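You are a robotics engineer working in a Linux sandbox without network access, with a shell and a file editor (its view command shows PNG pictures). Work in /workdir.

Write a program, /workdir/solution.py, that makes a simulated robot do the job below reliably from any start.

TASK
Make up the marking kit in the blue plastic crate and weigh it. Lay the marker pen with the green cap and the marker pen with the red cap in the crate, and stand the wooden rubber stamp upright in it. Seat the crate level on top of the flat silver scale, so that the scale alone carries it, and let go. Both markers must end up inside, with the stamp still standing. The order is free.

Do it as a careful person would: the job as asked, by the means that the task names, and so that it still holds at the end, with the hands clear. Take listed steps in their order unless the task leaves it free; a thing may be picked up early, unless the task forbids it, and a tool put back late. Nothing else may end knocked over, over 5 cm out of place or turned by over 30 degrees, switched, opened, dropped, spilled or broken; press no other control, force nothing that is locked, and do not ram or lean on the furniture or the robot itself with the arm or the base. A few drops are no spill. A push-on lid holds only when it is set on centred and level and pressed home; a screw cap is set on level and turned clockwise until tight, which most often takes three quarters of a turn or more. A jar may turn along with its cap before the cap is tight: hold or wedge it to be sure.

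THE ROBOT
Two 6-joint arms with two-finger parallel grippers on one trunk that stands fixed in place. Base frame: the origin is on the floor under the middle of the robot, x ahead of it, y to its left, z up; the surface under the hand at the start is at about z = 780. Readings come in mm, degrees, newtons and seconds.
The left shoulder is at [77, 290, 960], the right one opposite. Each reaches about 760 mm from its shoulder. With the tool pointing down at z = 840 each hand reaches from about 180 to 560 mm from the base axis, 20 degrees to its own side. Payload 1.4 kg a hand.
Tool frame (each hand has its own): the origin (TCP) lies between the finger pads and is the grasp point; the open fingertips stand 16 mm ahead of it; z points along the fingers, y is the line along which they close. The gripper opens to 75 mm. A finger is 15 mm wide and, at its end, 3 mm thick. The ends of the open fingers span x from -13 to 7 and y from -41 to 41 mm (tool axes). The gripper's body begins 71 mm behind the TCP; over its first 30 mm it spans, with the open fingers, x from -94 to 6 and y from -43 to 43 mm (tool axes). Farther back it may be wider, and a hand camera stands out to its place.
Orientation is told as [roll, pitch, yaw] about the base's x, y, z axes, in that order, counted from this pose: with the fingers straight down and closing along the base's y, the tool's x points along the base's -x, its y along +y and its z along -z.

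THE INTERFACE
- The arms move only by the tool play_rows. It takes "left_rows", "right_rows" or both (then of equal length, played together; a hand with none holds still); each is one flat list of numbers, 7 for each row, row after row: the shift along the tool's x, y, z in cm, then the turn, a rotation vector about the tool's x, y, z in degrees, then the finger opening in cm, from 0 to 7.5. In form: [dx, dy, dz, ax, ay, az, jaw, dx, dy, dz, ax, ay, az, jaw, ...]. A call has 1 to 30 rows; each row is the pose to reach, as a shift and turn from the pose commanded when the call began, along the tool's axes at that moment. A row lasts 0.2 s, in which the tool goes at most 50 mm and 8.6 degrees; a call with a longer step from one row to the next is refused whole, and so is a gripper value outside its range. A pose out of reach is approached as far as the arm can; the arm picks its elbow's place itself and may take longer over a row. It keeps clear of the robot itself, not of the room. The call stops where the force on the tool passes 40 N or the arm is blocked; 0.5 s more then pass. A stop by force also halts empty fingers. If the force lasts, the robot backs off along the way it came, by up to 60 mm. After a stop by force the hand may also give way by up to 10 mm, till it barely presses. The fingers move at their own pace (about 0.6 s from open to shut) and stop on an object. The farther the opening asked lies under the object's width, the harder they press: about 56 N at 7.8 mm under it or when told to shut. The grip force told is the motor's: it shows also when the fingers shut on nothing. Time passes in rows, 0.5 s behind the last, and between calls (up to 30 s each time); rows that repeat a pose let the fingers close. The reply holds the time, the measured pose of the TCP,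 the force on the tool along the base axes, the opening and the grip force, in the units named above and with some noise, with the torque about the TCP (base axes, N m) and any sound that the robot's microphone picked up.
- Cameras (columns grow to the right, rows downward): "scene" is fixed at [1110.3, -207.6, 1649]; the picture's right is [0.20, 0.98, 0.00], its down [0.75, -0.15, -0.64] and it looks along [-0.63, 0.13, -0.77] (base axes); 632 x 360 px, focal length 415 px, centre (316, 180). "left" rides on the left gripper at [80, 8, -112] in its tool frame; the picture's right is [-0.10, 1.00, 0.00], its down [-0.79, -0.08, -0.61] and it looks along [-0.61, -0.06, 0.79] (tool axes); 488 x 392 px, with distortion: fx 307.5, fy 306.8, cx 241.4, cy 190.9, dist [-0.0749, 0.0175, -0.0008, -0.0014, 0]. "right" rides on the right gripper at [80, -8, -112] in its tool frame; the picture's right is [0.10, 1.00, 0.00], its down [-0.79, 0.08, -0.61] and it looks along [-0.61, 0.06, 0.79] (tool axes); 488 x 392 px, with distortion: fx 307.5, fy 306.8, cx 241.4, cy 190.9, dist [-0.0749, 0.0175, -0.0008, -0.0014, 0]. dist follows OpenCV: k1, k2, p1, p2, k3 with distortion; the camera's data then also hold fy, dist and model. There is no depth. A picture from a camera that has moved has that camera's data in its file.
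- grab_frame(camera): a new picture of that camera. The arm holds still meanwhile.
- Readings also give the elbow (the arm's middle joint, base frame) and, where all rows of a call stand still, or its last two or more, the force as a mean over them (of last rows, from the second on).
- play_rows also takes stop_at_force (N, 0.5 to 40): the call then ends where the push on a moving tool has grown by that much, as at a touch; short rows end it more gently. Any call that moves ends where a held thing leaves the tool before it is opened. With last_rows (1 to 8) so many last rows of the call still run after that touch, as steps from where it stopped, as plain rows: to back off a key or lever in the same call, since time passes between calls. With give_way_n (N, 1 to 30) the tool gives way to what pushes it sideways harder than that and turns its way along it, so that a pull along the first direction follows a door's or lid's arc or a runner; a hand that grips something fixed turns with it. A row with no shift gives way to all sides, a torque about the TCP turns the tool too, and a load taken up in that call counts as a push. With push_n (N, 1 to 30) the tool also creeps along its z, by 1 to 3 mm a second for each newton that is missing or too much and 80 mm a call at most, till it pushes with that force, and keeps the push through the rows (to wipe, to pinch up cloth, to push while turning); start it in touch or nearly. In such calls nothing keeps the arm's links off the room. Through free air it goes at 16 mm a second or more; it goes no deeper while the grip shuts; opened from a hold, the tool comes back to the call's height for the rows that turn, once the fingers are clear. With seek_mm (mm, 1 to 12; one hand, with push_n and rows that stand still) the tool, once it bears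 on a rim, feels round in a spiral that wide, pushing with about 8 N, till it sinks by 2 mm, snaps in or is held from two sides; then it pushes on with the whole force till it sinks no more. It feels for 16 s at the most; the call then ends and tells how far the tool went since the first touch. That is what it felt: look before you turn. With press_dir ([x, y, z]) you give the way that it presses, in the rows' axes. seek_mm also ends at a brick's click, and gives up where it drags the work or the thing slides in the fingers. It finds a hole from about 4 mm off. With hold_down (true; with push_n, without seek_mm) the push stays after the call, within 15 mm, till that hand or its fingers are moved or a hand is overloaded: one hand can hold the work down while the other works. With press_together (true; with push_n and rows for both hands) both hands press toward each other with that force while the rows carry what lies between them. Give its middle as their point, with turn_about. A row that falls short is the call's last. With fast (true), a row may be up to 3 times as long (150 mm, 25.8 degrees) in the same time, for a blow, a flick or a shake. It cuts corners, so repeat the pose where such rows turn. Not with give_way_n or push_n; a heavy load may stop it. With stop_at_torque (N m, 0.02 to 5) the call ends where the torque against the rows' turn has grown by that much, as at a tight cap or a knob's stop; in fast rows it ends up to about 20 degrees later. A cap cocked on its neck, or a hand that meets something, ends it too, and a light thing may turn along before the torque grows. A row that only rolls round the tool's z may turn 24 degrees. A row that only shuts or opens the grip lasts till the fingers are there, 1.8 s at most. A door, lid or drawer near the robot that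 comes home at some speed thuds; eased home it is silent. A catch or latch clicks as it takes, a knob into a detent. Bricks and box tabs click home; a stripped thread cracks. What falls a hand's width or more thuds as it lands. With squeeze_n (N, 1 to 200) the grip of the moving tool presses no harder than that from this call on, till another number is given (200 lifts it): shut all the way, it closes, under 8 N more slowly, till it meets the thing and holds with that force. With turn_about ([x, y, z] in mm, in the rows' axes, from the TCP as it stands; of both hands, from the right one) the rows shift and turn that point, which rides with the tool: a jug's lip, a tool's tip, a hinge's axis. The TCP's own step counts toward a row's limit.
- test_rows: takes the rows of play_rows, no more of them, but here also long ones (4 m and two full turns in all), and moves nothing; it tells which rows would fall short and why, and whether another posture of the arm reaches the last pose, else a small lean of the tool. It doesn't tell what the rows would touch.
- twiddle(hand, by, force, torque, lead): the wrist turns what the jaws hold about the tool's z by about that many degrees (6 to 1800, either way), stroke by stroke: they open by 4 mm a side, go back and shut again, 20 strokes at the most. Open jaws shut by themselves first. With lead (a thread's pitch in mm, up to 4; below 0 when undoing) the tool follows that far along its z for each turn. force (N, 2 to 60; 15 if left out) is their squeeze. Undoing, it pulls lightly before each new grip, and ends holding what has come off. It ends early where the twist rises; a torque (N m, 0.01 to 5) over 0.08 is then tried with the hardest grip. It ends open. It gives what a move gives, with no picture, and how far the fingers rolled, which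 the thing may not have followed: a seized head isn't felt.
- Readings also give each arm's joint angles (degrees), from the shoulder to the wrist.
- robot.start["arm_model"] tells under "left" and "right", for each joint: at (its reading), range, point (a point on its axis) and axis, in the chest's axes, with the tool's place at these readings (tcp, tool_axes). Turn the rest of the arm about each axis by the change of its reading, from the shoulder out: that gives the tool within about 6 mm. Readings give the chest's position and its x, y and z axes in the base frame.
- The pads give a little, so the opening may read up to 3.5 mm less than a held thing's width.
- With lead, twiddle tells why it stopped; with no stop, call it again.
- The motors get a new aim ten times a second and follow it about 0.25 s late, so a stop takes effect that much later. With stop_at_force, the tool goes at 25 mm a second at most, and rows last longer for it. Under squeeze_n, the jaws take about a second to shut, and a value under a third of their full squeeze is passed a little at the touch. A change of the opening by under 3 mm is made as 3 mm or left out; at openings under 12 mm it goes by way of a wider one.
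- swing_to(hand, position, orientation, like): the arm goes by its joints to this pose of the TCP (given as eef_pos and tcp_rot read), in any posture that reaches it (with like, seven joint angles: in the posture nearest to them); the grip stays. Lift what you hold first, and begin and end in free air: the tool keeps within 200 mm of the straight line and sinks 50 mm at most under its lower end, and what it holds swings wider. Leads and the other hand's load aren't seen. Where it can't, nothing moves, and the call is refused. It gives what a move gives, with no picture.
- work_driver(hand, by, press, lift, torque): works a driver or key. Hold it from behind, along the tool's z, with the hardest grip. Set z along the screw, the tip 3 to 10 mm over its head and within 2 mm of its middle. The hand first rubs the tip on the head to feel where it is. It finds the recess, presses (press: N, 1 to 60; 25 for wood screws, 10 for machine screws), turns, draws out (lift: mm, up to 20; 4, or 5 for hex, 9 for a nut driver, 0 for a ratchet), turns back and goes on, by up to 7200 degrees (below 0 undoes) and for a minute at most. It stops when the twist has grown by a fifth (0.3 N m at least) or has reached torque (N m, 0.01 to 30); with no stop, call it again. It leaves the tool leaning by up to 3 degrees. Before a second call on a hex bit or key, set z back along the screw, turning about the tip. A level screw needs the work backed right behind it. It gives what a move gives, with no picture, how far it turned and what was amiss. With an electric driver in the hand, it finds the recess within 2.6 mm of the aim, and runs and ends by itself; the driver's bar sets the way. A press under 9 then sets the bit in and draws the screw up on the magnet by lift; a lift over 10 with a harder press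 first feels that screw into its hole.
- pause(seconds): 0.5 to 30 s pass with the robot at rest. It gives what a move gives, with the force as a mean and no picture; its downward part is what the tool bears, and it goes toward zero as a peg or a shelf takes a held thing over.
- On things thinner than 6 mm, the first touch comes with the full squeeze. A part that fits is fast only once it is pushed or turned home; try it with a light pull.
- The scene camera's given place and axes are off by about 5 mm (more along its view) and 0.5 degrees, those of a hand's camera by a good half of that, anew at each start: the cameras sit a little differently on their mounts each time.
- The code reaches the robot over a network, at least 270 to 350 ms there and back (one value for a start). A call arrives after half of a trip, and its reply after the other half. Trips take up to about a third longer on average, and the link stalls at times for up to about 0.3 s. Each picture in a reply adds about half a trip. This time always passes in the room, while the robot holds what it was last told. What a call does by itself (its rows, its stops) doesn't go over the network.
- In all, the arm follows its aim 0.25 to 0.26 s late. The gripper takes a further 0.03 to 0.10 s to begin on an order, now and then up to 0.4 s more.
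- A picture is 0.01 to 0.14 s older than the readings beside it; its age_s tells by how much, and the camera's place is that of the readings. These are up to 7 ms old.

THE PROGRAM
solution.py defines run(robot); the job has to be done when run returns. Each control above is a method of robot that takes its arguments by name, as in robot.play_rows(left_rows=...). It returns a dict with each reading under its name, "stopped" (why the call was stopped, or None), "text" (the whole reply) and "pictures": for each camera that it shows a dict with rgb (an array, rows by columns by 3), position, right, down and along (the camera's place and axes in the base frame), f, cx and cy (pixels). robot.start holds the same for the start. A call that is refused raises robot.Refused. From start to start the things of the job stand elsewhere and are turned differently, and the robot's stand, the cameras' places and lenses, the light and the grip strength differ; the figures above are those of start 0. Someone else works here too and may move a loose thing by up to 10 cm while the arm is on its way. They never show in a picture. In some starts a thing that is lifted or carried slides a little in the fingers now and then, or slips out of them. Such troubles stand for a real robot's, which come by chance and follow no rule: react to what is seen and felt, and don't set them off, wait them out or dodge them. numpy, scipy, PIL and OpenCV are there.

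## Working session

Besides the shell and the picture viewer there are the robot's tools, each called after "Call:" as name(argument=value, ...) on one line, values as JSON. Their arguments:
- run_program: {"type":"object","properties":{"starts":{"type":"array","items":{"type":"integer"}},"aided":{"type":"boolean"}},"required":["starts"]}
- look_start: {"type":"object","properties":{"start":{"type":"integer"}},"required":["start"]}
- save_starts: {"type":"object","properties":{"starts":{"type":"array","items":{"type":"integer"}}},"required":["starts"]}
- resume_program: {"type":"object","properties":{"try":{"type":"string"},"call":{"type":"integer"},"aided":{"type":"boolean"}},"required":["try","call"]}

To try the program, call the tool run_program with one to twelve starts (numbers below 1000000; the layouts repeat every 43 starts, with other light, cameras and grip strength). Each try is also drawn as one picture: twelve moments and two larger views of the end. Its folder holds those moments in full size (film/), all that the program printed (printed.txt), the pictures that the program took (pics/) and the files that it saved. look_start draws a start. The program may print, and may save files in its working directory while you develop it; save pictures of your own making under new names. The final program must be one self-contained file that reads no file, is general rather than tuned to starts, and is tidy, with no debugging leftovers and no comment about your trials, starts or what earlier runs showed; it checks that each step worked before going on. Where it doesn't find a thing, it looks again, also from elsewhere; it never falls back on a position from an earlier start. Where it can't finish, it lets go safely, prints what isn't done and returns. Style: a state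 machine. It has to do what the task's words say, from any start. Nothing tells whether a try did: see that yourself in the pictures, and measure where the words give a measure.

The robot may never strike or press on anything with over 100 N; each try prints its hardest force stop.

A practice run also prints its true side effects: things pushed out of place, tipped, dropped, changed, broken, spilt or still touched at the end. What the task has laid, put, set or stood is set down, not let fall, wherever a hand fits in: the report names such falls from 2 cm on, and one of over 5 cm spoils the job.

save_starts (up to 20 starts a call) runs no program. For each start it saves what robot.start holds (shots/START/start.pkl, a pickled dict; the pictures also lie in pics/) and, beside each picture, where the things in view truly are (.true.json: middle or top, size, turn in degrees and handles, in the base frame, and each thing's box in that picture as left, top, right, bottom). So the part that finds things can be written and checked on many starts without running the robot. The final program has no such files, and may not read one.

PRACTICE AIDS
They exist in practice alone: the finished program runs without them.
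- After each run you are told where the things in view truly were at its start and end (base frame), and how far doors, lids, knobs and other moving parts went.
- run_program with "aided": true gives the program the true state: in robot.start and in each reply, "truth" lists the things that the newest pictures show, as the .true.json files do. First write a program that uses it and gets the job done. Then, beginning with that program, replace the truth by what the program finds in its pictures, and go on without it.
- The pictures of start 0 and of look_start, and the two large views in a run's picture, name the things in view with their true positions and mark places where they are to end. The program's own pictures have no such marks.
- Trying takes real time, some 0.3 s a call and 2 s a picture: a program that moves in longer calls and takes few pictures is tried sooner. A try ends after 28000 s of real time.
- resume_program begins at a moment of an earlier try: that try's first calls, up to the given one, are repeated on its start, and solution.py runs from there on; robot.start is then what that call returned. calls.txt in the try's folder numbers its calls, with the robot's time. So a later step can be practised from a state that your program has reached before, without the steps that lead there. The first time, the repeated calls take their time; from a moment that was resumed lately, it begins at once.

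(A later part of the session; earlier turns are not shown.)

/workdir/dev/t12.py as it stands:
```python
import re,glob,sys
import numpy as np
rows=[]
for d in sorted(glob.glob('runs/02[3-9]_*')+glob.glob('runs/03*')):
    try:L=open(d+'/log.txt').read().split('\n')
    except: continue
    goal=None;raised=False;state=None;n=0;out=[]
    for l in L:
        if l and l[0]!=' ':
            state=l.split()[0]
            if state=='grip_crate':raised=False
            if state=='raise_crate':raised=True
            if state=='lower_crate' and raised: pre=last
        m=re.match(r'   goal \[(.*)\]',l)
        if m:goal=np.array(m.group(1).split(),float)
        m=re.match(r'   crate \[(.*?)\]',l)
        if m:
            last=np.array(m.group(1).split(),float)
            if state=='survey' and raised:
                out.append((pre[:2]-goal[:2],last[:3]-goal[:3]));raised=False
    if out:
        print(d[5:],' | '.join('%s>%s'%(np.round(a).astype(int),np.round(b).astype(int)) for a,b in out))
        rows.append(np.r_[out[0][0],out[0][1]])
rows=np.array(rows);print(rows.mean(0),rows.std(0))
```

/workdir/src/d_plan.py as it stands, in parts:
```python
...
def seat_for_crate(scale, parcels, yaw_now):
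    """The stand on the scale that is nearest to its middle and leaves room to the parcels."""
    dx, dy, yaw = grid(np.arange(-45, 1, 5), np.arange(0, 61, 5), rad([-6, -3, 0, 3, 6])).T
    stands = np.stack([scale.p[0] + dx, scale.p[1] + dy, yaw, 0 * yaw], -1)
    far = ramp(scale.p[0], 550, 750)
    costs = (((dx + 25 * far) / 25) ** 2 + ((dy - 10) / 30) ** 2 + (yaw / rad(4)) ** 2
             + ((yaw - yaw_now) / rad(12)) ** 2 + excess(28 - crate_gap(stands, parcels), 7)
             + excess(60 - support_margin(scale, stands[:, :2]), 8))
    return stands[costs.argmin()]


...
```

```bash
cd /workdir; python3 dev/t12.py | grep 031; for s in 215 220 223 224; do echo == $s; grep -E "fit_plate" runs/031_start$s/log.txt | head -2;  grep -E "goal" runs/031_start$s/log.txt | tail -1; grep "   crate " runs/031_start$s/log.txt | tail -1; done
```

```text
031_start215 [-1  5]>[-2  1 -2]
031_start216 [-2  7]>[0 3 0]
031_start217 [-6 11]>[ 1 -1 -1]
031_start218 [-3  9]>[2 0 1]
031_start219 [-7  8]>[7 4 0]
031_start220 [ 4 -2]>[-3 -1 -1]
031_start221 [-8  3]>[ 9 -2 -1]
031_start222 [-2  4]>[ 8 -7 -3]
031_start223 [-6  9]>[ 4 -1  0]
031_start224 [-5  5]>[ 5  2 -2]
031_start225 [6 1]>[ 2 -5 -2]
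031_start226 [-11  -2]>[-2  2  1]
== 215
   fit_plate [623 -348 780] -2 0.61 true [610 -350 789]
   fit_plate [750 -589 780] -90 0.39
   goal [610 -303 0 0]
   crate [608.5 -301.9 -1.7 0.0] err [10 5 0] -0.7 tilt 0
== 220
   fit_plate [620 -384 780] -2 0.47 true [639 -380 789]
   fit_plate [789 -574 780] 2 0.58
   goal [610 -339 0 0]
   crate [606.8 -339.8 -1.0 0.0] err [-21 -9 0] -1.0 tilt 0
== 223
   fit_plate [560 -213 780] 2 0.56 true [562 -213 789]
   fit_plate [681 -412 780] 2 0.34
   goal [560 -173 0 0]
   crate [563.8 -173.6 0.2 0.0] err [-2 -1 0] 0.2 tilt 0
== 224
   fit_plate [674 -201 780] -7 0.56 true [665 -215 789]
   fit_plate [762 -400 780] -90 0.40
   goal [634 -141 6 0]
   crate [639.1 -138.5 4.5 0.0] err [7 11 0] -0.5 tilt 0
```

View /workdir/runs/031_start224/film.png

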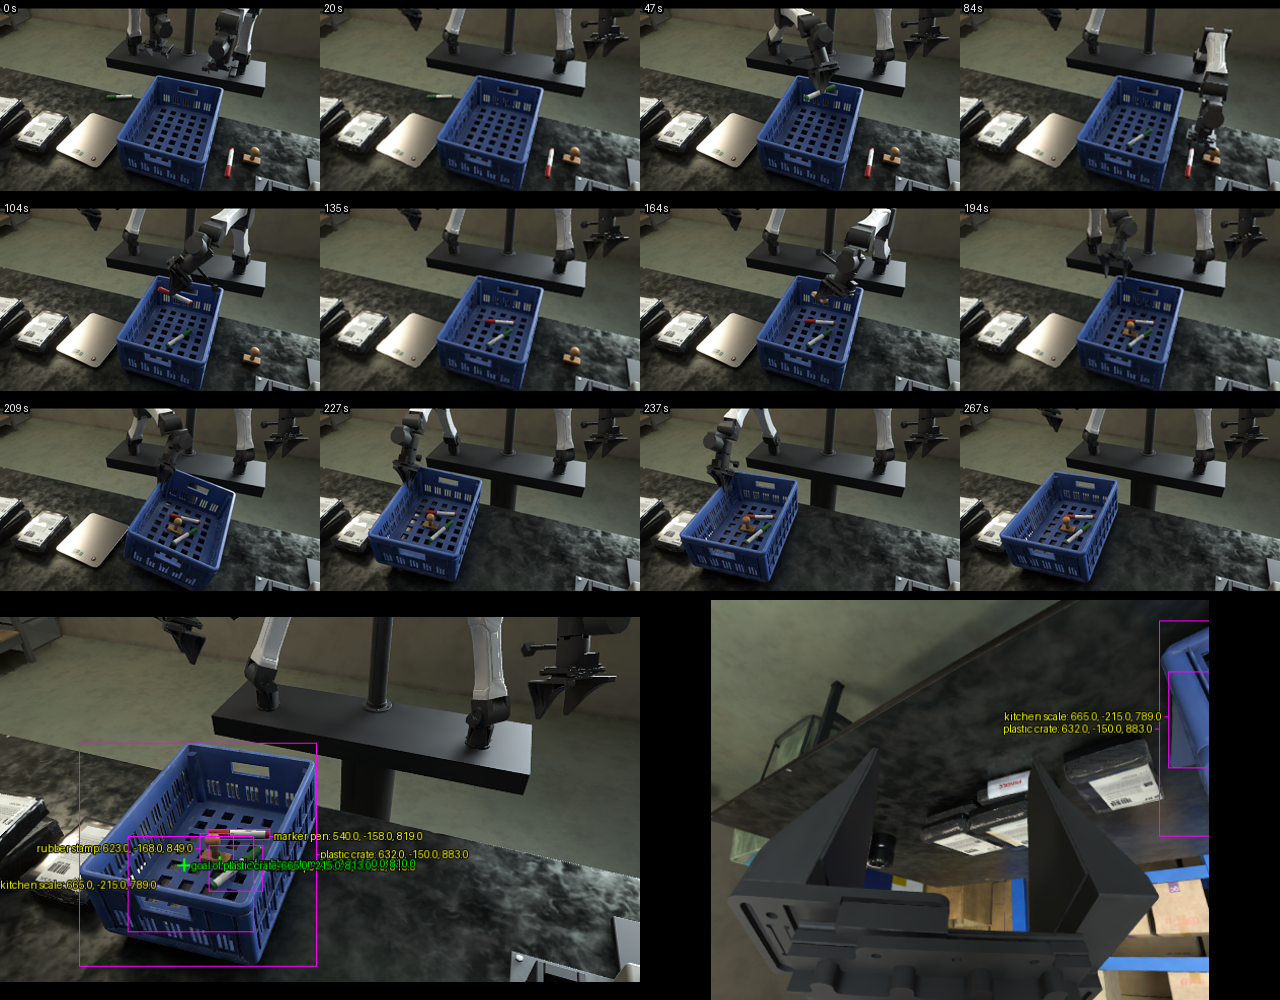

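```bash
cd /workdir; sed -i 's/excess(28 - crate_gap(stands, parcels), 7)/excess(24 - crate_gap(stands, parcels), 7)/' src/d_plan.py; grep -n "crate_gap(stands, parcels)" src/d_plan.py; dev/build.sh dev; dev/s.sh runs/031_start218 runs/031_start225
```

```text
307:             + ((yaw - yaw_now) / rad(12)) ** 2 + excess(24 - crate_gap(stands, parcels), 7)
1816 solution.py
== runs/031_start218
search #6 stamp;grip_crate #8 ;pick #28 green;c 0.7 tilt 8  [441 -256 796] r sq40 roll 0;set_down #44 ;c 0.7 tilt 12 at [-19 -21 21];pick #54 stamp;c 1.8 tilt 23  [427 358 797] l sq40 roll 0;set_down #68 ;c 1.4 tilt 23 at [20 40 12];rake #77 red;rake #87 red;rake #97 red;search #107 red;pick #109 red;c 3.2 tilt 16  [634 296 796] l sq40 roll 14;set_down #123 ;c 1.4 tilt 12 at [-120 -40 21];grip_crate #133 ;check_kit #169 ;finish #174 ;

== runs/031_start225
grip_crate #6 ;pick #26 green;c 1.1 tilt 10  [485 -414 796] r sq40 roll 7;set_down #41 ;c 0.9 tilt 12 at [-40 -20 21];pick #51 red;c 5.3 tilt 40  [669 229 793] l sq40 roll -14;set_down #66 ;c 2.5 tilt 38 at [-100 -60 21];grip_crate #76 ;pick #94 stamp;c 7.0 tilt 33  [671 329 796] l sq40 roll 14;rake #97 stamp;pick #107 stamp;c 4.1 tilt 31  [587 279 796] l sq40 roll -10;set_down #124 ;c 2.5 tilt 30 at [38 21 12];grip_crate #133 ;check_kit #169 ;finish #176 ;
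```

Call:
run_program(starts=[227,228,229,230,231,232,233,234,235,236,237,238], aided=true)

```text
start 227: the program ran to its end; ended at 308 s after 142 calls; force stops 0; side effects: none; picture: runs/032_start227/film.png
truly, at the start (base frame, mm): marker pen middle [405.0, -338.0, 789.0], turned -173.0 degrees; route crate top [697.0, 50.0, 792.0], turned 1.0 degrees; marker pen middle [717.0, 279.0, 789.0], turned -11.0 degrees; rubber stamp middle [461.0, 352.0, 819.0], turned 126.0 degrees; plastic crate middle [697.0, 50.0, 865.0], turned 1.0 degrees; kitchen scale middle [666.0, -293.0, 789.0], turned 82.0 degrees
truly, at the end (base frame, mm): marker pen middle [632.0, -258.0, 820.0], turned -48.0 degrees; route crate top [647.0, -276.0, 810.0], turned -2.0 degrees; marker pen middle [561.0, -326.0, 819.0], turned -122.0 degrees; rubber stamp middle [743.0, -222.0, 849.0], turned -167.0 degrees; plastic crate middle [647.0, -276.0, 883.0], turned -2.0 degrees; kitchen scale middle [666.0, -293.0, 789.0], turned 82.0 degrees
truly, parts that move: print key slides from 0 (shut) to 3 (open) mm: -0 at the start, -0 to -0 on the way, -0 at the end; printer lid turns from 0 (shut) to 105 (open) degrees: -0 at the start, -0 to -0 on the way, -0 at the end; kitchen scale tare button slides from 0 (shut) to 2 (open) mm: 2 at the start, 2 to 2 on the way, 2 at the end
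Done: the packed crate is seated on the scale.
calls 142 pics 39 clock 307.3 setbacks 0

start 228: the program ran to its end; ended at 306 s after 131 calls; force stops 0; side effects: none; picture: runs/032_start228/film.png
truly, at the start (base frame, mm): marker pen middle [397.0, -267.0, 789.0], turned -90.0 degrees; route crate top [560.0, 60.0, 792.0], turned 0.0 degrees; marker pen middle [650.0, 301.0, 789.0], turned -99.0 degrees; rubber stamp middle [489.0, 324.0, 819.0], turned -131.0 degrees; plastic crate middle [560.0, 60.0, 865.0], turned 0.0 degrees; kitchen scale middle [549.0, -229.0, 789.0], turned -93.0 degrees; kitchen scale tare button middle [455.0, -292.0, 799.0], slid to -0.0 (shut 0.0, open 2.0)
truly, at the end (base frame, mm): marker pen middle [596.0, -118.0, 819.0], turned -176.0 degrees; route crate top [544.0, -213.0, 810.0], turned 1.0 degrees; marker pen middle [437.0, -181.0, 820.0], turned 81.0 degrees; rubber stamp middle [578.0, -94.0, 849.0], turned -179.0 degrees; plastic crate middle [544.0, -212.0, 883.0], turned 1.0 degrees; kitchen scale middle [549.0, -229.0, 789.0], turned -93.0 degrees
truly, parts that move: kitchen scale tare button slides from 0 (shut) to 2 (open) mm: -0 at the start, -0 to -0 on the way, -0 at the end; print key slides from 0 (shut) to 3 (open) mm: -0 at the start, -0 to -0 on the way, -0 at the end; printer lid turns from 0 (shut) to 105 (open) degrees: -0 at the start, -0 to -0 on the way, -0 at the end
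Done: the packed crate is seated on the scale.
calls 131 pics 33 clock 304.8 setbacks 0

start 229: the program ran to its end; ended at 280 s after 134 calls; force stops 0; side effects: none; picture: runs/032_start229/film.png
truly, at the start (base frame, mm): marker pen middle [385.0, -304.0, 789.0], turned -7.0 degrees; route crate top [608.0, -50.0, 792.0], turned 0.0 degrees; marker pen middle [568.0, 190.0, 789.0], turned -111.0 degrees; rubber stamp middle [424.0, 305.0, 819.0], turned -172.0 degrees; plastic crate middle [608.0, -50.0, 865.0], turned 0.0 degrees; kitchen scale middle [608.0, -320.0, 789.0], turned 90.0 degrees
truly, at the end (base frame, mm): marker pen middle [624.0, -235.0, 818.0], turned 122.0 degrees; route crate top [597.0, -308.0, 810.0], turned 0.0 degrees; marker pen middle [502.0, -300.0, 819.0], turned -120.0 degrees; rubber stamp middle [668.0, -190.0, 849.0], turned -180.0 degrees; plastic crate middle [597.0, -308.0, 883.0], turned 0.0 degrees; kitchen scale middle [608.0, -320.0, 789.0], turned 90.0 degrees
truly, parts that move: kitchen scale tare button slides from 0 (shut) to 2 (open) mm: -0 at the start, -0 to 2 on the way, 2 at the end; print key slides from 0 (shut) to 3 (open) mm: -0 at the start, -0 to -0 on the way, -0 at the end
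Done: the packed crate is seated on the scale.
calls 134 pics 37 clock 279.3 setbacks 0

start 230: the program ran to its end; ended at 263 s after 122 calls; force stops 0; side effects: none; picture: runs/032_start230/film.png
truly, at the start (base frame, mm): marker pen middle [347.0, -370.0, 789.0], turned -73.0 degrees; route crate top [510.0, -4.0, 792.0], turned 0.0 degrees; marker pen middle [686.0, 210.0, 789.0], turned 153.0 degrees; rubber stamp middle [435.0, 243.0, 819.0], turned -58.0 degrees; plastic crate middle [510.0, -4.0, 865.0], turned 0.0 degrees; kitchen scale middle [595.0, -285.0, 789.0], turned 85.0 degrees; kitchen scale tare button middle [690.0, -224.0, 799.0], slid to -0.0 (shut 0.0, open 2.0)
truly, at the end (base frame, mm): marker pen middle [548.0, -263.0, 818.0], turned 134.0 degrees; route crate top [589.0, -274.0, 810.0], turned 0.0 degrees; marker pen middle [584.0, -190.0, 818.0], turned -139.0 degrees; rubber stamp middle [645.0, -265.0, 849.0], turned -17.0 degrees; plastic crate middle [589.0, -274.0, 883.0], turned 0.0 degrees; kitchen scale middle [595.0, -285.0, 789.0], turned 85.0 degrees
truly, parts that move: kitchen scale tare button slides from 0 (shut) to 2 (open) mm: -0 at the start, -0 to 2 on the way, 2 at the end; left charging contact slides from 0 (shut) to 2 (open) mm: -0 at the start, -0 to -0 on the way, -0 at the end; print key slides from 0 (shut) to 3 (open) mm: -0 at the start, -0 to -0 on the way, -0 at the end; printer lid turns from 0 (shut) to 105 (open) degrees: -0 at the start, -0 to -0 on the way, -0 at the end
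Done: the packed crate is seated on the scale.
calls 122 pics 33 clock 262.7 setbacks 0

start 231: the program ran to its end; ended at 343 s after 163 calls; force stops 0; side effects: none; picture: runs/032_start231/film.png
truly, at the start (base frame, mm): marker pen middle [466.0, -335.0, 789.0], turned -20.0 degrees; route crate top [599.0, -28.0, 792.0], turned 0.0 degrees; marker pen middle [731.0, 186.0, 789.0], turned -18.0 degrees; rubber stamp middle [651.0, 279.0, 819.0], turned 9.0 degrees; plastic crate middle [599.0, -28.0, 865.0], turned 0.0 degrees; kitchen scale middle [731.0, -328.0, 789.0], turned -92.0 degrees; kitchen scale tare button middle [639.0, -394.0, 799.0], slid to -0.0 (shut 0.0, open 2.0)
truly, at the end (base frame, mm): marker pen middle [709.0, -314.0, 820.0], turned -68.0 degrees; route crate top [706.0, -324.0, 810.0], turned -4.0 degrees; marker pen middle [621.0, -344.0, 820.0], turned -99.0 degrees; rubber stamp middle [787.0, -277.0, 849.0], turned -10.0 degrees; plastic crate middle [706.0, -324.0, 883.0], turned -4.0 degrees; kitchen scale middle [731.0, -328.0, 789.0], turned -92.0 degrees
truly, parts that move: kitchen scale tare button slides from 0 (shut) to 2 (open) mm: -0 at the start, -0 to -0 on the way, -0 at the end; printer lid turns from 0 (shut) to 105 (open) degrees: -0 at the start, -0 to -0 on the way, -0 at the end
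Done: the packed crate is seated on the scale.
calls 163 pics 44 clock 342.4 setbacks 0

start 232: the program ran to its end; ended at 263 s after 118 calls; force stops 0; side effects: none; picture: runs/032_start232/film.png
truly, at the start (base frame, mm): marker pen middle [325.0, -293.0, 789.0], turned 142.0 degrees; route crate top [460.0, 90.0, 792.0], turned 0.0 degrees; marker pen middle [500.0, 320.0, 789.0], turned 0.0 degrees; rubber stamp middle [369.0, 307.0, 819.0], turned -52.0 degrees; plastic crate middle [460.0, 90.0, 865.0], turned 0.0 degrees; kitchen scale middle [515.0, -217.0, 789.0], turned -176.0 degrees; kitchen scale tare button middle [441.0, -132.0, 799.0], slid to -0.0 (shut 0.0, open 2.0); wrapped parcel middle [615.0, -440.0, 812.0], turned -89.0 degrees
truly, at the end (base frame, mm): marker pen middle [570.0, -66.0, 818.0], turned -2.0 degrees; route crate top [518.0, -168.0, 810.0], turned -3.0 degrees; marker pen middle [489.0, -42.0, 819.0], turned -5.0 degrees; rubber stamp middle [395.0, -232.0, 849.0], turned -139.0 degrees; plastic crate middle [519.0, -168.0, 883.0], turned -3.0 degrees; kitchen scale middle [515.0, -217.0, 789.0], turned -176.0 degrees
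truly, parts that move: kitchen scale tare button slides from 0 (shut) to 2 (open) mm: -0 at the start, -0 to 2 on the way, 2 at the end; printer lid turns from 0 (shut) to 105 (open) degrees: -0 at the start, -0 to -0 on the way, -0 at the end; print key slides from 0 (shut) to 3 (open) mm: -0 at the start, -0 to -0 on the way, -0 at the end
Done: the packed crate is seated on the scale.
calls 118 pics 31 clock 262.0 setbacks 0

start 233: the program ran to its end; ended at 238 s after 116 calls; force stops 0; side effects: none; picture: runs/032_start233/film.png
truly, at the start (base frame, mm): marker pen middle [279.0, -410.0, 789.0], turned 68.0 degrees; route crate top [497.0, -50.0, 792.0], turned 0.0 degrees; marker pen middle [594.0, 221.0, 789.0], turned 134.0 degrees; rubber stamp middle [300.0, 197.0, 819.0], turned -91.0 degrees; plastic crate middle [497.0, -50.0, 865.0], turned 0.0 degrees; kitchen scale middle [497.0, -320.0, 789.0], turned 90.0 degrees; kitchen scale tare button middle [587.0, -252.0, 799.0], slid to -0.0 (shut 0.0, open 2.0)
truly, at the end (base frame, mm): marker pen middle [489.0, -268.0, 818.0], turned 137.0 degrees; route crate top [497.0, -300.0, 810.0], turned -1.0 degrees; marker pen middle [393.0, -324.0, 819.0], turned 105.0 degrees; rubber stamp middle [549.0, -268.0, 849.0], turned 1.0 degrees; plastic crate middle [497.0, -300.0, 883.0], turned -1.0 degrees; kitchen scale middle [497.0, -320.0, 789.0], turned 90.0 degrees
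truly, parts that move: kitchen scale tare button slides from 0 (shut) to 2 (open) mm: -0 at the start, -0 to 2 on the way, 2 at the end; print key slides from 0 (shut) to 3 (open) mm: -0 at the start, -0 to -0 on the way, -0 at the end
Done: the packed crate is seated on the scale.
calls 116 pics 31 clock 237.5 setbacks 0

start 234: the program ran to its end; ended at 261 s after 119 calls; force stops 0; side effects: none; picture: runs/032_start234/film.png
truly, at the start (base frame, mm): marker pen middle [379.0, -278.0, 789.0], turned 110.0 degrees; route crate top [577.0, 97.0, 792.0], turned -1.0 degrees; marker pen middle [623.0, 287.0, 789.0], turned -13.0 degrees; rubber stamp middle [438.0, 328.0, 819.0], turned 26.0 degrees; plastic crate middle [577.0, 97.0, 865.0], turned -1.0 degrees; kitchen scale middle [556.0, -245.0, 789.0], turned -86.0 degrees; kitchen scale tare button middle [470.0, -319.0, 799.0], slid to -0.0 (shut 0.0, open 2.0)
truly, at the end (base frame, mm): marker pen middle [566.0, -213.0, 818.0], turned 153.0 degrees; route crate top [558.0, -224.0, 810.0], turned -1.0 degrees; marker pen middle [490.0, -277.0, 819.0], turned -62.0 degrees; rubber stamp middle [624.0, -173.0, 849.0], turned -2.0 degrees; plastic crate middle [558.0, -224.0, 883.0], turned -1.0 degrees; kitchen scale middle [556.0, -245.0, 789.0], turned -86.0 degrees
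truly, parts that move: kitchen scale tare button slides from 0 (shut) to 2 (open) mm: -0 at the start, -0 to -0 on the way, -0 at the end
Done: the packed crate is seated on the scale.
calls 119 pics 31 clock 260.1 setbacks 0

start 235: the program ran to its end; ended at 355 s after 155 calls; force stops 0; side effects: none; picture: runs/032_start235/film.png
truly, at the start (base frame, mm): marker pen middle [409.0, -160.0, 789.0], turned 85.0 degrees; route crate top [583.0, 110.0, 792.0], turned 177.0 degrees; marker pen middle [600.0, 323.0, 789.0], turned 0.0 degrees; rubber stamp middle [431.0, 402.0, 819.0], turned -149.0 degrees; plastic crate middle [583.0, 110.0, 865.0], turned 177.0 degrees; kitchen scale middle [560.0, -177.0, 789.0], turned 90.0 degrees
truly, at the end (base frame, mm): marker pen middle [549.0, -214.0, 818.0], turned 56.0 degrees; route crate top [563.0, -167.0, 810.0], turned 179.0 degrees; marker pen middle [484.0, -208.0, 819.0], turned -108.0 degrees; rubber stamp middle [635.0, -110.0, 849.0], turned -168.0 degrees; plastic crate middle [563.0, -167.0, 883.0], turned 179.0 degrees; kitchen scale middle [560.0, -177.0, 789.0], turned 90.0 degrees
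truly, parts that move: kitchen scale tare button slides from 0 (shut) to 2 (open) mm: -0 at the start, -0 to 2 on the way, 2 at the end; left charging contact slides from 0 (shut) to 2 (open) mm: -0 at the start, -0 to -0 on the way, -0 at the end; print key slides from 0 (shut) to 3 (open) mm: -0 at the start, -0 to -0 on the way, -0 at the end; printer lid turns from 0 (shut) to 105 (open) degrees: -0 at the start, -0 to -0 on the way, -0 at the end
Setback in pick: the fingers did not get the green marker (0 mm)
Done: the packed crate is seated on the scale.
calls 155 pics 40 clock 354.3 setbacks 1

start 236: the program ran to its end; ended at 254 s after 122 calls; force stops 0; side effects: none; picture: runs/032_start236/film.png
truly, at the start (base frame, mm): marker pen middle [332.0, -247.0, 789.0], turned 105.0 degrees; route crate top [521.0, 137.0, 792.0], turned -179.0 degrees; marker pen middle [550.0, 334.0, 789.0], turned 0.0 degrees; rubber stamp middle [482.0, 406.0, 819.0], turned -12.0 degrees; plastic crate middle [521.0, 137.0, 865.0], turned -179.0 degrees; kitchen scale middle [604.0, -215.0, 789.0], turned 98.0 degrees
truly, at the end (base frame, mm): marker pen middle [597.0, -139.0, 818.0], turned 140.0 degrees; marker pen middle [509.0, -153.0, 819.0], turned -62.0 degrees; rubber stamp middle [665.0, -141.0, 849.0], turned 15.0 degrees; plastic crate middle [604.0, -183.0, 883.0], turned 179.0 degrees; kitchen scale middle [604.0, -215.0, 789.0], turned 98.0 degrees
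truly, parts that move: kitchen scale tare button slides from 0 (shut) to 2 (open) mm: -0 at the start, -0 to -0 on the way, -0 at the end; printer lid turns from 0 (shut) to 105 (open) degrees: -0 at the start, -0 to -0 on the way, -0 at the end
Done: the packed crate is seated on the scale.
calls 122 pics 34 clock 253.0 setbacks 0

start 237: the program ran to its end; ended at 254 s after 117 calls; force stops 0; side effects: none; picture: runs/032_start237/film.png
truly, at the start (base frame, mm): marker pen middle [366.0, -344.0, 789.0], turned 103.0 degrees; route crate top [477.0, 33.0, 792.0], turned -1.0 degrees; marker pen middle [550.0, 263.0, 789.0], turned 0.0 degrees; rubber stamp middle [436.0, 243.0, 819.0], turned 176.0 degrees; plastic crate middle [477.0, 33.0, 865.0], turned -1.0 degrees; kitchen scale middle [563.0, -283.0, 789.0], turned -176.0 degrees; kitchen scale tare button middle [489.0, -198.0, 799.0], slid to -0.0 (shut 0.0, open 2.0)
truly, at the end (base frame, mm): marker pen middle [585.0, -233.0, 818.0], turned -39.0 degrees; route crate top [548.0, -244.0, 810.0], turned 0.0 degrees; marker pen middle [457.0, -261.0, 819.0], turned -75.0 degrees; rubber stamp middle [618.0, -176.0, 849.0], turned 174.0 degrees; plastic crate middle [548.0, -244.0, 883.0], turned 0.0 degrees; kitchen scale middle [563.0, -283.0, 789.0], turned -176.0 degrees
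truly, parts that move: kitchen scale tare button slides from 0 (shut) to 2 (open) mm: -0 at the start, -0 to 2 on the way, 2 at the end; left charging contact slides from 0 (shut) to 2 (open) mm: -0 at the start, -0 to -0 on the way, -0 at the end; print key slides from 0 (shut) to 3 (open) mm: -0 at the start, -0 to -0 on the way, -0 at the end; printer lid turns from 0 (shut) to 105 (open) degrees: -0 at the start, -0 to -0 on the way, -0 at the end
Done: the packed crate is seated on the scale.
calls 117 pics 30 clock 252.9 setbacks 0

start 238: the program ran to its end; ended at 255 s after 122 calls; force stops 0; side effects: none; picture: runs/032_start238/film.png
truly, at the start (base frame, mm): marker pen middle [377.0, -247.0, 789.0], turned -69.0 degrees; route crate top [560.0, 43.0, 792.0], turned 0.0 degrees; marker pen middle [600.0, 243.0, 789.0], turned -7.0 degrees; rubber stamp middle [444.0, 253.0, 819.0], turned -118.0 degrees; plastic crate middle [560.0, 43.0, 865.0], turned 0.0 degrees; kitchen scale middle [560.0, -227.0, 789.0], turned 90.0 degrees
truly, at the end (base frame, mm): marker pen middle [540.0, -177.0, 818.0], turned -42.0 degrees; route crate top [564.0, -217.0, 810.0], turned 1.0 degrees; marker pen middle [432.0, -238.0, 819.0], turned -76.0 degrees; rubber stamp middle [554.0, -118.0, 849.0], turned 50.0 degrees; plastic crate middle [564.0, -217.0, 883.0], turned 1.0 degrees; kitchen scale middle [560.0, -227.0, 789.0], turned 90.0 degrees
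truly, parts that move: kitchen scale tare button slides from 0 (shut) to 2 (open) mm: -0 at the start, -0 to -0 on the way, -0 at the end
Done: the packed crate is seated on the scale.
calls 122 pics 33 clock 254.8 setbacks 0
```

```bash
cd /workdir; awk '/^pick/{c++} c==1' runs/032_start235/log.txt | grep -vE "pic |nudge miss" | cut -c1-140 | head -28
```

```text
pick #6 t=9 green
   plan cost 7.5 tilt 16 into=True tool [398 -183 796] r sq40 roll 14
   #7 r n=2 at [213 -429 1065] off [-1 -0 0] [-0 0 0] F [0 0 2] w 44.0
   #8 r n=16 at [381 -192 867] off [0 -1 4] [-0 -1 0] F [0 -0 4] w 44.0
   spot green 0.41 [396 -112 786] yaw 88 up 1.0 err [-7 7] 2 | true [403 -119 789] tilt 0
choose #9 t=31 
search #9 t=31 green
   #10 r n=8 at [411 -146 914] off [-2 1 1] [-0 -0 0] F [-5 1 -0] w 44.0
   spot green 1.00 [396 -115 784] yaw 88 up 1.0 err [-7 4] 2 | true [403 -119 789] tilt 0
choose #11 t=34 
choose_thing #11 t=34 
```

Call:
run_program(starts=[239,240,241,242,243,244,245,246,247,248,249,251], aided=true)

```text
start 239: the program ran to its end; ended at 248 s after 114 calls; force stops 0; side effects: none; picture: runs/033_start239/film.png
truly, at the start (base frame, mm): marker pen middle [282.0, -292.0, 789.0], turned -88.0 degrees; route crate top [467.0, 38.0, 792.0], turned 177.0 degrees; marker pen middle [571.0, 301.0, 789.0], turned -96.0 degrees; rubber stamp middle [285.0, 317.0, 819.0], turned -157.0 degrees; plastic crate middle [467.0, 38.0, 865.0], turned 177.0 degrees; kitchen scale middle [505.0, -285.0, 789.0], turned -87.0 degrees; kitchen scale tare button middle [418.0, -357.0, 799.0], slid to -0.0 (shut 0.0, open 2.0)
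truly, at the end (base frame, mm): marker pen middle [495.0, -148.0, 818.0], turned -158.0 degrees; route crate top [498.0, -238.0, 810.0], turned 180.0 degrees; marker pen middle [472.0, -113.0, 819.0], turned -1.0 degrees; rubber stamp middle [394.0, -294.0, 849.0], turned -138.0 degrees; plastic crate middle [498.0, -238.0, 883.0], turned 180.0 degrees; kitchen scale middle [505.0, -285.0, 789.0], turned -87.0 degrees
truly, parts that move: kitchen scale tare button slides from 0 (shut) to 2 (open) mm: -0 at the start, -0 to -0 on the way, -0 at the end
Done: the packed crate is seated on the scale.
calls 114 pics 31 clock 247.2 setbacks 0

start 240: the program ran to its end; ended at 242 s after 120 calls; force stops 0; side effects: none; picture: runs/033_start240/film.png
truly, at the start (base frame, mm): marker pen middle [365.0, -317.0, 789.0], turned 87.0 degrees; route crate top [483.0, -17.0, 792.0], turned 178.0 degrees; marker pen middle [625.0, 184.0, 789.0], turned -10.0 degrees; rubber stamp middle [416.0, 272.0, 819.0], turned 2.0 degrees; plastic crate middle [483.0, -17.0, 865.0], turned 178.0 degrees; kitchen scale middle [528.0, -354.0, 789.0], turned -89.0 degrees; kitchen scale tare button middle [439.0, -424.0, 799.0], slid to -0.0 (shut 0.0, open 2.0)
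truly, at the end (base frame, mm): marker pen middle [528.0, -279.0, 818.0], turned -41.0 degrees; route crate top [514.0, -302.0, 810.0], turned -175.0 degrees; marker pen middle [379.0, -338.0, 819.0], turned -101.0 degrees; rubber stamp middle [552.0, -179.0, 849.0], turned 5.0 degrees; plastic crate middle [514.0, -301.0, 883.0], turned -175.0 degrees; kitchen scale middle [528.0, -354.0, 789.0], turned -89.0 degrees
truly, parts that move: kitchen scale tare button slides from 0 (shut) to 2 (open) mm: -0 at the start, -0 to -0 on the way, -0 at the end; left charging contact slides from 0 (shut) to 2 (open) mm: -0 at the start, -0 to -0 on the way, -0 at the end
Done: the packed crate is seated on the scale.
calls 120 pics 33 clock 241.6 setbacks 0

start 241: the program ran to its end; ended at 292 s after 142 calls; force stops 0; side effects: none; picture: runs/033_start241/film.png
truly, at the start (base frame, mm): marker pen middle [386.0, -251.0, 789.0], turned -96.0 degrees; route crate top [575.0, 41.0, 792.0], turned -172.0 degrees; marker pen middle [600.0, 245.0, 789.0], turned 0.0 degrees; rubber stamp middle [415.0, 352.0, 819.0], turned -153.0 degrees; plastic crate middle [575.0, 41.0, 865.0], turned -172.0 degrees; kitchen scale middle [593.0, -290.0, 789.0], turned 74.0 degrees
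truly, at the end (base frame, mm): marker pen middle [627.0, -219.0, 818.0], turned 169.0 degrees; route crate top [591.0, -262.0, 810.0], turned 178.0 degrees; marker pen middle [486.0, -288.0, 820.0], turned -94.0 degrees; rubber stamp middle [674.0, -201.0, 849.0], turned 176.0 degrees; plastic crate middle [591.0, -262.0, 883.0], turned 178.0 degrees; kitchen scale middle [593.0, -290.0, 789.0], turned 74.0 degrees
truly, parts that move: kitchen scale tare button slides from 0 (shut) to 2 (open) mm: -0 at the start, -0 to 2 on the way, 2 at the end; print key slides from 0 (shut) to 3 (open) mm: -0 at the start, -0 to -0 on the way, -0 at the end; printer lid turns from 0 (shut) to 105 (open) degrees: -0 at the start, -0 to -0 on the way, -0 at the end
Done: the packed crate is seated on the scale.
calls 142 pics 39 clock 291.6 setbacks 0

start 242: the program ran to its end; ended at 318 s after 154 calls; force stops 0; side effects: none; picture: runs/033_start242/film.png
truly, at the start (base frame, mm): marker pen middle [388.0, -412.0, 789.0], turned -106.0 degrees; route crate top [591.0, -59.0, 792.0], turned 1.0 degrees; marker pen middle [661.0, 180.0, 789.0], turned -138.0 degrees; rubber stamp middle [457.0, 159.0, 819.0], turned 46.0 degrees; plastic crate middle [591.0, -59.0, 865.0], turned 1.0 degrees; kitchen scale middle [639.0, -377.0, 789.0], turned -104.0 degrees; kitchen scale tare button middle [535.0, -421.0, 799.0], slid to -0.0 (shut 0.0, open 2.0)
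truly, at the end (base frame, mm): marker pen middle [635.0, -282.0, 818.0], turned -158.0 degrees; route crate top [634.0, -364.0, 810.0], turned -2.0 degrees; marker pen middle [535.0, -395.0, 820.0], turned 107.0 degrees; rubber stamp middle [636.0, -257.0, 849.0], turned -159.0 degrees; plastic crate middle [634.0, -364.0, 883.0], turned -2.0 degrees; kitchen scale middle [639.0, -377.0, 789.0], turned -104.0 degrees; kitchen scale tare button middle [535.0, -421.0, 797.0], slid to 2.0 (shut 0.0, open 2.0)
truly, parts that move: kitchen scale tare button slides from 0 (shut) to 2 (open) mm: -0 at the start, -0 to 2 on the way, 2 at the end; print key slides from 0 (shut) to 3 (open) mm: -0 at the start, -0 to -0 on the way, -0 at the end
Done: the packed crate is seated on the scale.
calls 154 pics 41 clock 317.0 setbacks 0

start 243: the program ran to its end; ended at 438 s after 175 calls; force stops 0; side effects: none; picture: runs/033_start243/film.png
truly, at the start (base frame, mm): marker pen middle [376.0, -243.0, 789.0], turned -159.0 degrees; route crate top [617.0, 71.0, 792.0], turned 7.0 degrees; marker pen middle [731.0, 357.0, 789.0], turned -132.0 degrees; rubber stamp middle [475.0, 350.0, 819.0], turned 122.0 degrees; plastic crate middle [617.0, 71.0, 865.0], turned 7.0 degrees; kitchen scale middle [610.0, -250.0, 789.0], turned 179.0 degrees; kitchen scale tare button middle [543.0, -159.0, 799.0], slid to -0.0 (shut 0.0, open 2.0)
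truly, at the end (base frame, mm): marker pen middle [613.0, -179.0, 818.0], turned -22.0 degrees; route crate top [605.0, -223.0, 810.0], turned -2.0 degrees; marker pen middle [556.0, -121.0, 818.0], turned -158.0 degrees; rubber stamp middle [650.0, -141.0, 849.0], turned 158.0 degrees; plastic crate middle [605.0, -223.0, 883.0], turned -2.0 degrees; kitchen scale middle [610.0, -250.0, 789.0], turned 179.0 degrees
truly, parts that move: kitchen scale tare button slides from 0 (shut) to 2 (open) mm: -0 at the start, -0 to 2 on the way, 2 at the end; print key slides from 0 (shut) to 3 (open) mm: -0 at the start, -0 to -0 on the way, -0 at the end; printer lid turns from 0 (shut) to 105 (open) degrees: -0 at the start, -0 to -0 on the way, -0 at the end
Done: the packed crate is seated on the scale.
calls 175 pics 43 clock 437.1 setbacks 0

start 244: the program ran to its end; ended at 473 s after 203 calls; force stops 0; side effects: none; picture: runs/033_start244/film.png
truly, at the start (base frame, mm): marker pen middle [333.0, -212.0, 789.0], turned 102.0 degrees; route crate top [951.0, 298.0, 793.0], turned 132.0 degrees; marker pen middle [550.0, 375.0, 789.0], turned 0.0 degrees; rubber stamp middle [401.0, 460.0, 819.0], turned 12.0 degrees; plastic crate middle [952.0, 298.0, 866.0], turned 132.0 degrees; kitchen scale middle [510.0, -125.0, 789.0], turned 90.0 degrees; kitchen scale tare button middle [600.0, -57.0, 799.0], slid to -0.0 (shut 0.0, open 2.0)
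truly, at the end (base frame, mm): marker pen middle [503.0, -118.0, 818.0], turned -147.0 degrees; route crate top [515.0, -113.0, 810.0], turned 180.0 degrees; marker pen middle [408.0, -104.0, 819.0], turned 75.0 degrees; rubber stamp middle [488.0, -79.0, 849.0], turned -13.0 degrees; plastic crate middle [515.0, -113.0, 883.0], turned 180.0 degrees; kitchen scale middle [510.0, -125.0, 789.0], turned 90.0 degrees
truly, parts that move: kitchen scale tare button slides from 0 (shut) to 2 (open) mm: -0 at the start, -0 to 2 on the way, 2 at the end; print key slides from 0 (shut) to 3 (open) mm: -0 at the start, -0 to -0 on the way, -0 at the end; printer lid turns from 0 (shut) to 105 (open) degrees: -0 at the start, -0 to -0 on the way, -0 at the end; void key slides from 0 (shut) to 3 (open) mm: -0 at the start, -0 to -0 on the way, -0 at the end
Done: the packed crate is seated on the scale.
calls 203 pics 47 clock 472.1 setbacks 0

start 245: the program ran to its end; ended at 303 s after 147 calls; force stops 0; side effects: none; picture: runs/033_start245/film.png
truly, at the start (base frame, mm): marker pen middle [342.0, -416.0, 789.0], turned 116.0 degrees; route crate top [568.0, -100.0, 792.0], turned 0.0 degrees; marker pen middle [621.0, 137.0, 789.0], turned 62.0 degrees; rubber stamp middle [460.0, 109.0, 819.0], turned -130.0 degrees; plastic crate middle [568.0, -100.0, 865.0], turned 0.0 degrees; kitchen scale middle [642.0, -390.0, 789.0], turned 99.0 degrees
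truly, at the end (base frame, mm): marker pen middle [683.0, -316.0, 818.0], turned -26.0 degrees; route crate top [628.0, -379.0, 810.0], turned -3.0 degrees; marker pen middle [501.0, -379.0, 819.0], turned -65.0 degrees; rubber stamp middle [655.0, -262.0, 849.0], turned -3.0 degrees; plastic crate middle [628.0, -379.0, 883.0], turned -3.0 degrees; kitchen scale middle [642.0, -390.0, 789.0], turned 99.0 degrees
truly, parts that move: kitchen scale tare button slides from 0 (shut) to 2 (open) mm: -0 at the start, -0 to -0 on the way, -0 at the end
Done: the packed crate is seated on the scale.
calls 147 pics 39 clock 301.9 setbacks 0

start 246: the program ran to its end; ended at 776 s after 267 calls; force stops 0; side effects: none; picture: runs/033_start246/film.png
truly, at the start (base frame, mm): marker pen middle [414.0, -276.0, 789.0], turned -111.0 degrees; route crate top [740.0, -66.0, 792.0], turned -180.0 degrees; marker pen middle [792.0, 249.0, 789.0], turned 143.0 degrees; rubber stamp middle [525.0, 228.0, 819.0], turned -147.0 degrees; plastic crate middle [740.0, -66.0, 865.0], turned -180.0 degrees; kitchen scale middle [707.0, -361.0, 789.0], turned -180.0 degrees
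truly, at the end (base frame, mm): marker pen middle [703.0, -207.0, 818.0], turned 180.0 degrees; route crate top [683.0, -332.0, 810.0], turned 179.0 degrees; marker pen middle [585.0, -370.0, 819.0], turned 88.0 degrees; rubber stamp middle [463.0, 273.0, 819.0], turned 164.0 degrees; plastic crate middle [683.0, -332.0, 883.0], turned 179.0 degrees; kitchen scale middle [707.0, -361.0, 789.0], turned -180.0 degrees
truly, parts that move: left charging contact slides from 0 (shut) to 2 (open) mm: -0 at the start, -0 to -0 on the way, -0 at the end; print key slides from 0 (shut) to 3 (open) mm: -0 at the start, -0 to -0 on the way, -0 at the end; printer lid turns from 0 (shut) to 105 (open) degrees: -0 at the start, -0 to -0 on the way, -0 at the end; kitchen scale tare button slides from 0 (shut) to 2 (open) mm: -0 at the start, -0 to 2 on the way, 2 at the end
Setback in pick: the fingers did not get the red marker (0 mm)
Not done: the stamp is not in the crate as it should be
calls 267 pics 72 clock 775.8 setbacks 1

start 247: the program ran to its end; ended at 287 s after 142 calls; force stops 0; side effects: none; picture: runs/033_start247/film.png
truly, at the start (base frame, mm): marker pen middle [381.0, -358.0, 789.0], turned -58.0 degrees; route crate top [660.0, -31.0, 792.0], turned -4.0 degrees; marker pen middle [675.0, 251.0, 789.0], turned -105.0 degrees; rubber stamp middle [404.0, 222.0, 819.0], turned -43.0 degrees; plastic crate middle [660.0, -31.0, 865.0], turned -4.0 degrees; kitchen scale middle [683.0, -354.0, 789.0], turned 101.0 degrees
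truly, at the end (base frame, mm): marker pen middle [683.0, -356.0, 818.0], turned 138.0 degrees; route crate top [671.0, -337.0, 810.0], turned -1.0 degrees; marker pen middle [550.0, -318.0, 820.0], turned 58.0 degrees; rubber stamp middle [731.0, -285.0, 849.0], turned -2.0 degrees; plastic crate middle [671.0, -337.0, 883.0], turned -1.0 degrees; kitchen scale middle [683.0, -354.0, 789.0], turned 101.0 degrees
truly, parts that move: kitchen scale tare button slides from 0 (shut) to 2 (open) mm: -0 at the start, -0 to -0 on the way, -0 at the end; print key slides from 0 (shut) to 3 (open) mm: -0 at the start, -0 to -0 on the way, -0 at the end; printer lid turns from 0 (shut) to 105 (open) degrees: -0 at the start, -0 to -0 on the way, -0 at the end
Done: the packed crate is seated on the scale.
calls 142 pics 39 clock 286.7 setbacks 0

start 248: the program ran to its end; ended at 253 s after 124 calls; force stops 0; side effects: none; picture: runs/033_start248/film.png
truly, at the start (base frame, mm): marker pen middle [354.0, -177.0, 789.0], turned 61.0 degrees; route crate top [510.0, 57.0, 792.0], turned 0.0 degrees; marker pen middle [652.0, 305.0, 789.0], turned -41.0 degrees; rubber stamp middle [436.0, 396.0, 819.0], turned 34.0 degrees; plastic crate middle [510.0, 57.0, 865.0], turned 0.0 degrees; kitchen scale middle [551.0, -248.0, 789.0], turned 4.0 degrees; kitchen scale tare button middle [625.0, -334.0, 799.0], slid to -0.0 (shut 0.0, open 2.0); wrapped parcel middle [665.0, -473.0, 812.0], turned -89.0 degrees
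truly, at the end (base frame, mm): marker pen middle [578.0, -202.0, 818.0], turned -12.0 degrees; route crate top [558.0, -220.0, 810.0], turned 0.0 degrees; marker pen middle [427.0, -251.0, 820.0], turned -103.0 degrees; rubber stamp middle [569.0, -118.0, 849.0], turned 41.0 degrees; plastic crate middle [558.0, -220.0, 883.0], turned 0.0 degrees; kitchen scale middle [551.0, -248.0, 789.0], turned 4.0 degrees
truly, parts that move: kitchen scale tare button slides from 0 (shut) to 2 (open) mm: -0 at the start, -0 to 2 on the way, 2 at the end; print key slides from 0 (shut) to 3 (open) mm: -0 at the start, -0 to -0 on the way, -0 at the end; printer lid turns from 0 (shut) to 105 (open) degrees: -0 at the start, -0 to -0 on the way, -0 at the end
Done: the packed crate is seated on the scale.
calls 124 pics 34 clock 252.4 setbacks 0

start 249: the program ran to its end; ended at 255 s after 118 calls; force stops 0; side effects: none; picture: runs/033_start249/film.png
truly, at the start (base frame, mm): marker pen middle [390.0, -199.0, 789.0], turned -90.0 degrees; route crate top [560.0, 71.0, 792.0], turned 0.0 degrees; marker pen middle [651.0, 284.0, 789.0], turned 148.0 degrees; rubber stamp middle [404.0, 285.0, 819.0], turned 89.0 degrees; plastic crate middle [560.0, 71.0, 865.0], turned 0.0 degrees; kitchen scale middle [569.0, -236.0, 789.0], turned 103.0 degrees; kitchen scale tare button middle [642.0, -150.0, 799.0], slid to -0.0 (shut 0.0, open 2.0)
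truly, at the end (base frame, mm): marker pen middle [589.0, -185.0, 818.0], turned 161.0 degrees; route crate top [574.0, -204.0, 810.0], turned 0.0 degrees; marker pen middle [451.0, -250.0, 819.0], turned 75.0 degrees; rubber stamp middle [580.0, -136.0, 849.0], turned -137.0 degrees; plastic crate middle [574.0, -204.0, 883.0], turned 0.0 degrees; kitchen scale middle [569.0, -236.0, 789.0], turned 103.0 degrees
truly, parts that move: kitchen scale tare button slides from 0 (shut) to 2 (open) mm: -0 at the start, -0 to 2 on the way, 2 at the end; left charging contact slides from 0 (shut) to 2 (open) mm: -0 at the start, -0 to -0 on the way, -0 at the end
Done: the packed crate is seated on the scale.
calls 118 pics 32 clock 254.3 setbacks 0

start 251: the program ran to its end; ended at 257 s after 119 calls; force stops 0; side effects: none; picture: runs/033_start251/film.png
truly, at the start (base frame, mm): marker pen middle [336.0, -295.0, 789.0], turned 77.0 degrees; route crate top [510.0, 58.0, 792.0], turned 0.0 degrees; marker pen middle [553.0, 237.0, 789.0], turned -178.0 degrees; rubber stamp middle [354.0, 390.0, 819.0], turned -91.0 degrees; plastic crate middle [510.0, 58.0, 865.0], turned 0.0 degrees; kitchen scale middle [522.0, -229.0, 789.0], turned -81.0 degrees; kitchen scale tare button middle [443.0, -310.0, 799.0], slid to -0.0 (shut 0.0, open 2.0)
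truly, at the end (base frame, mm): marker pen middle [527.0, -195.0, 818.0], turned -42.0 degrees; route crate top [526.0, -212.0, 810.0], turned -1.0 degrees; marker pen middle [405.0, -239.0, 819.0], turned 103.0 degrees; rubber stamp middle [545.0, -113.0, 849.0], turned 48.0 degrees; plastic crate middle [526.0, -212.0, 883.0], turned -1.0 degrees; kitchen scale middle [522.0, -229.0, 789.0], turned -81.0 degrees
truly, parts that move: kitchen scale tare button slides from 0 (shut) to 2 (open) mm: -0 at the start, -0 to -0 on the way, -0 at the end; left charging contact slides from 0 (shut) to 2 (open) mm: -0 at the start, -0 to -0 on the way, -0 at the end; print key slides from 0 (shut) to 3 (open) mm: -0 at the start, -0 to -0 on the way, -0 at the end; printer lid turns from 0 (shut) to 105 (open) degrees: -0 at the start, -0 to -0 on the way, -0 at the end
Done: the packed crate is seated on the scale.
calls 119 pics 31 clock 256.8 setbacks 0
```

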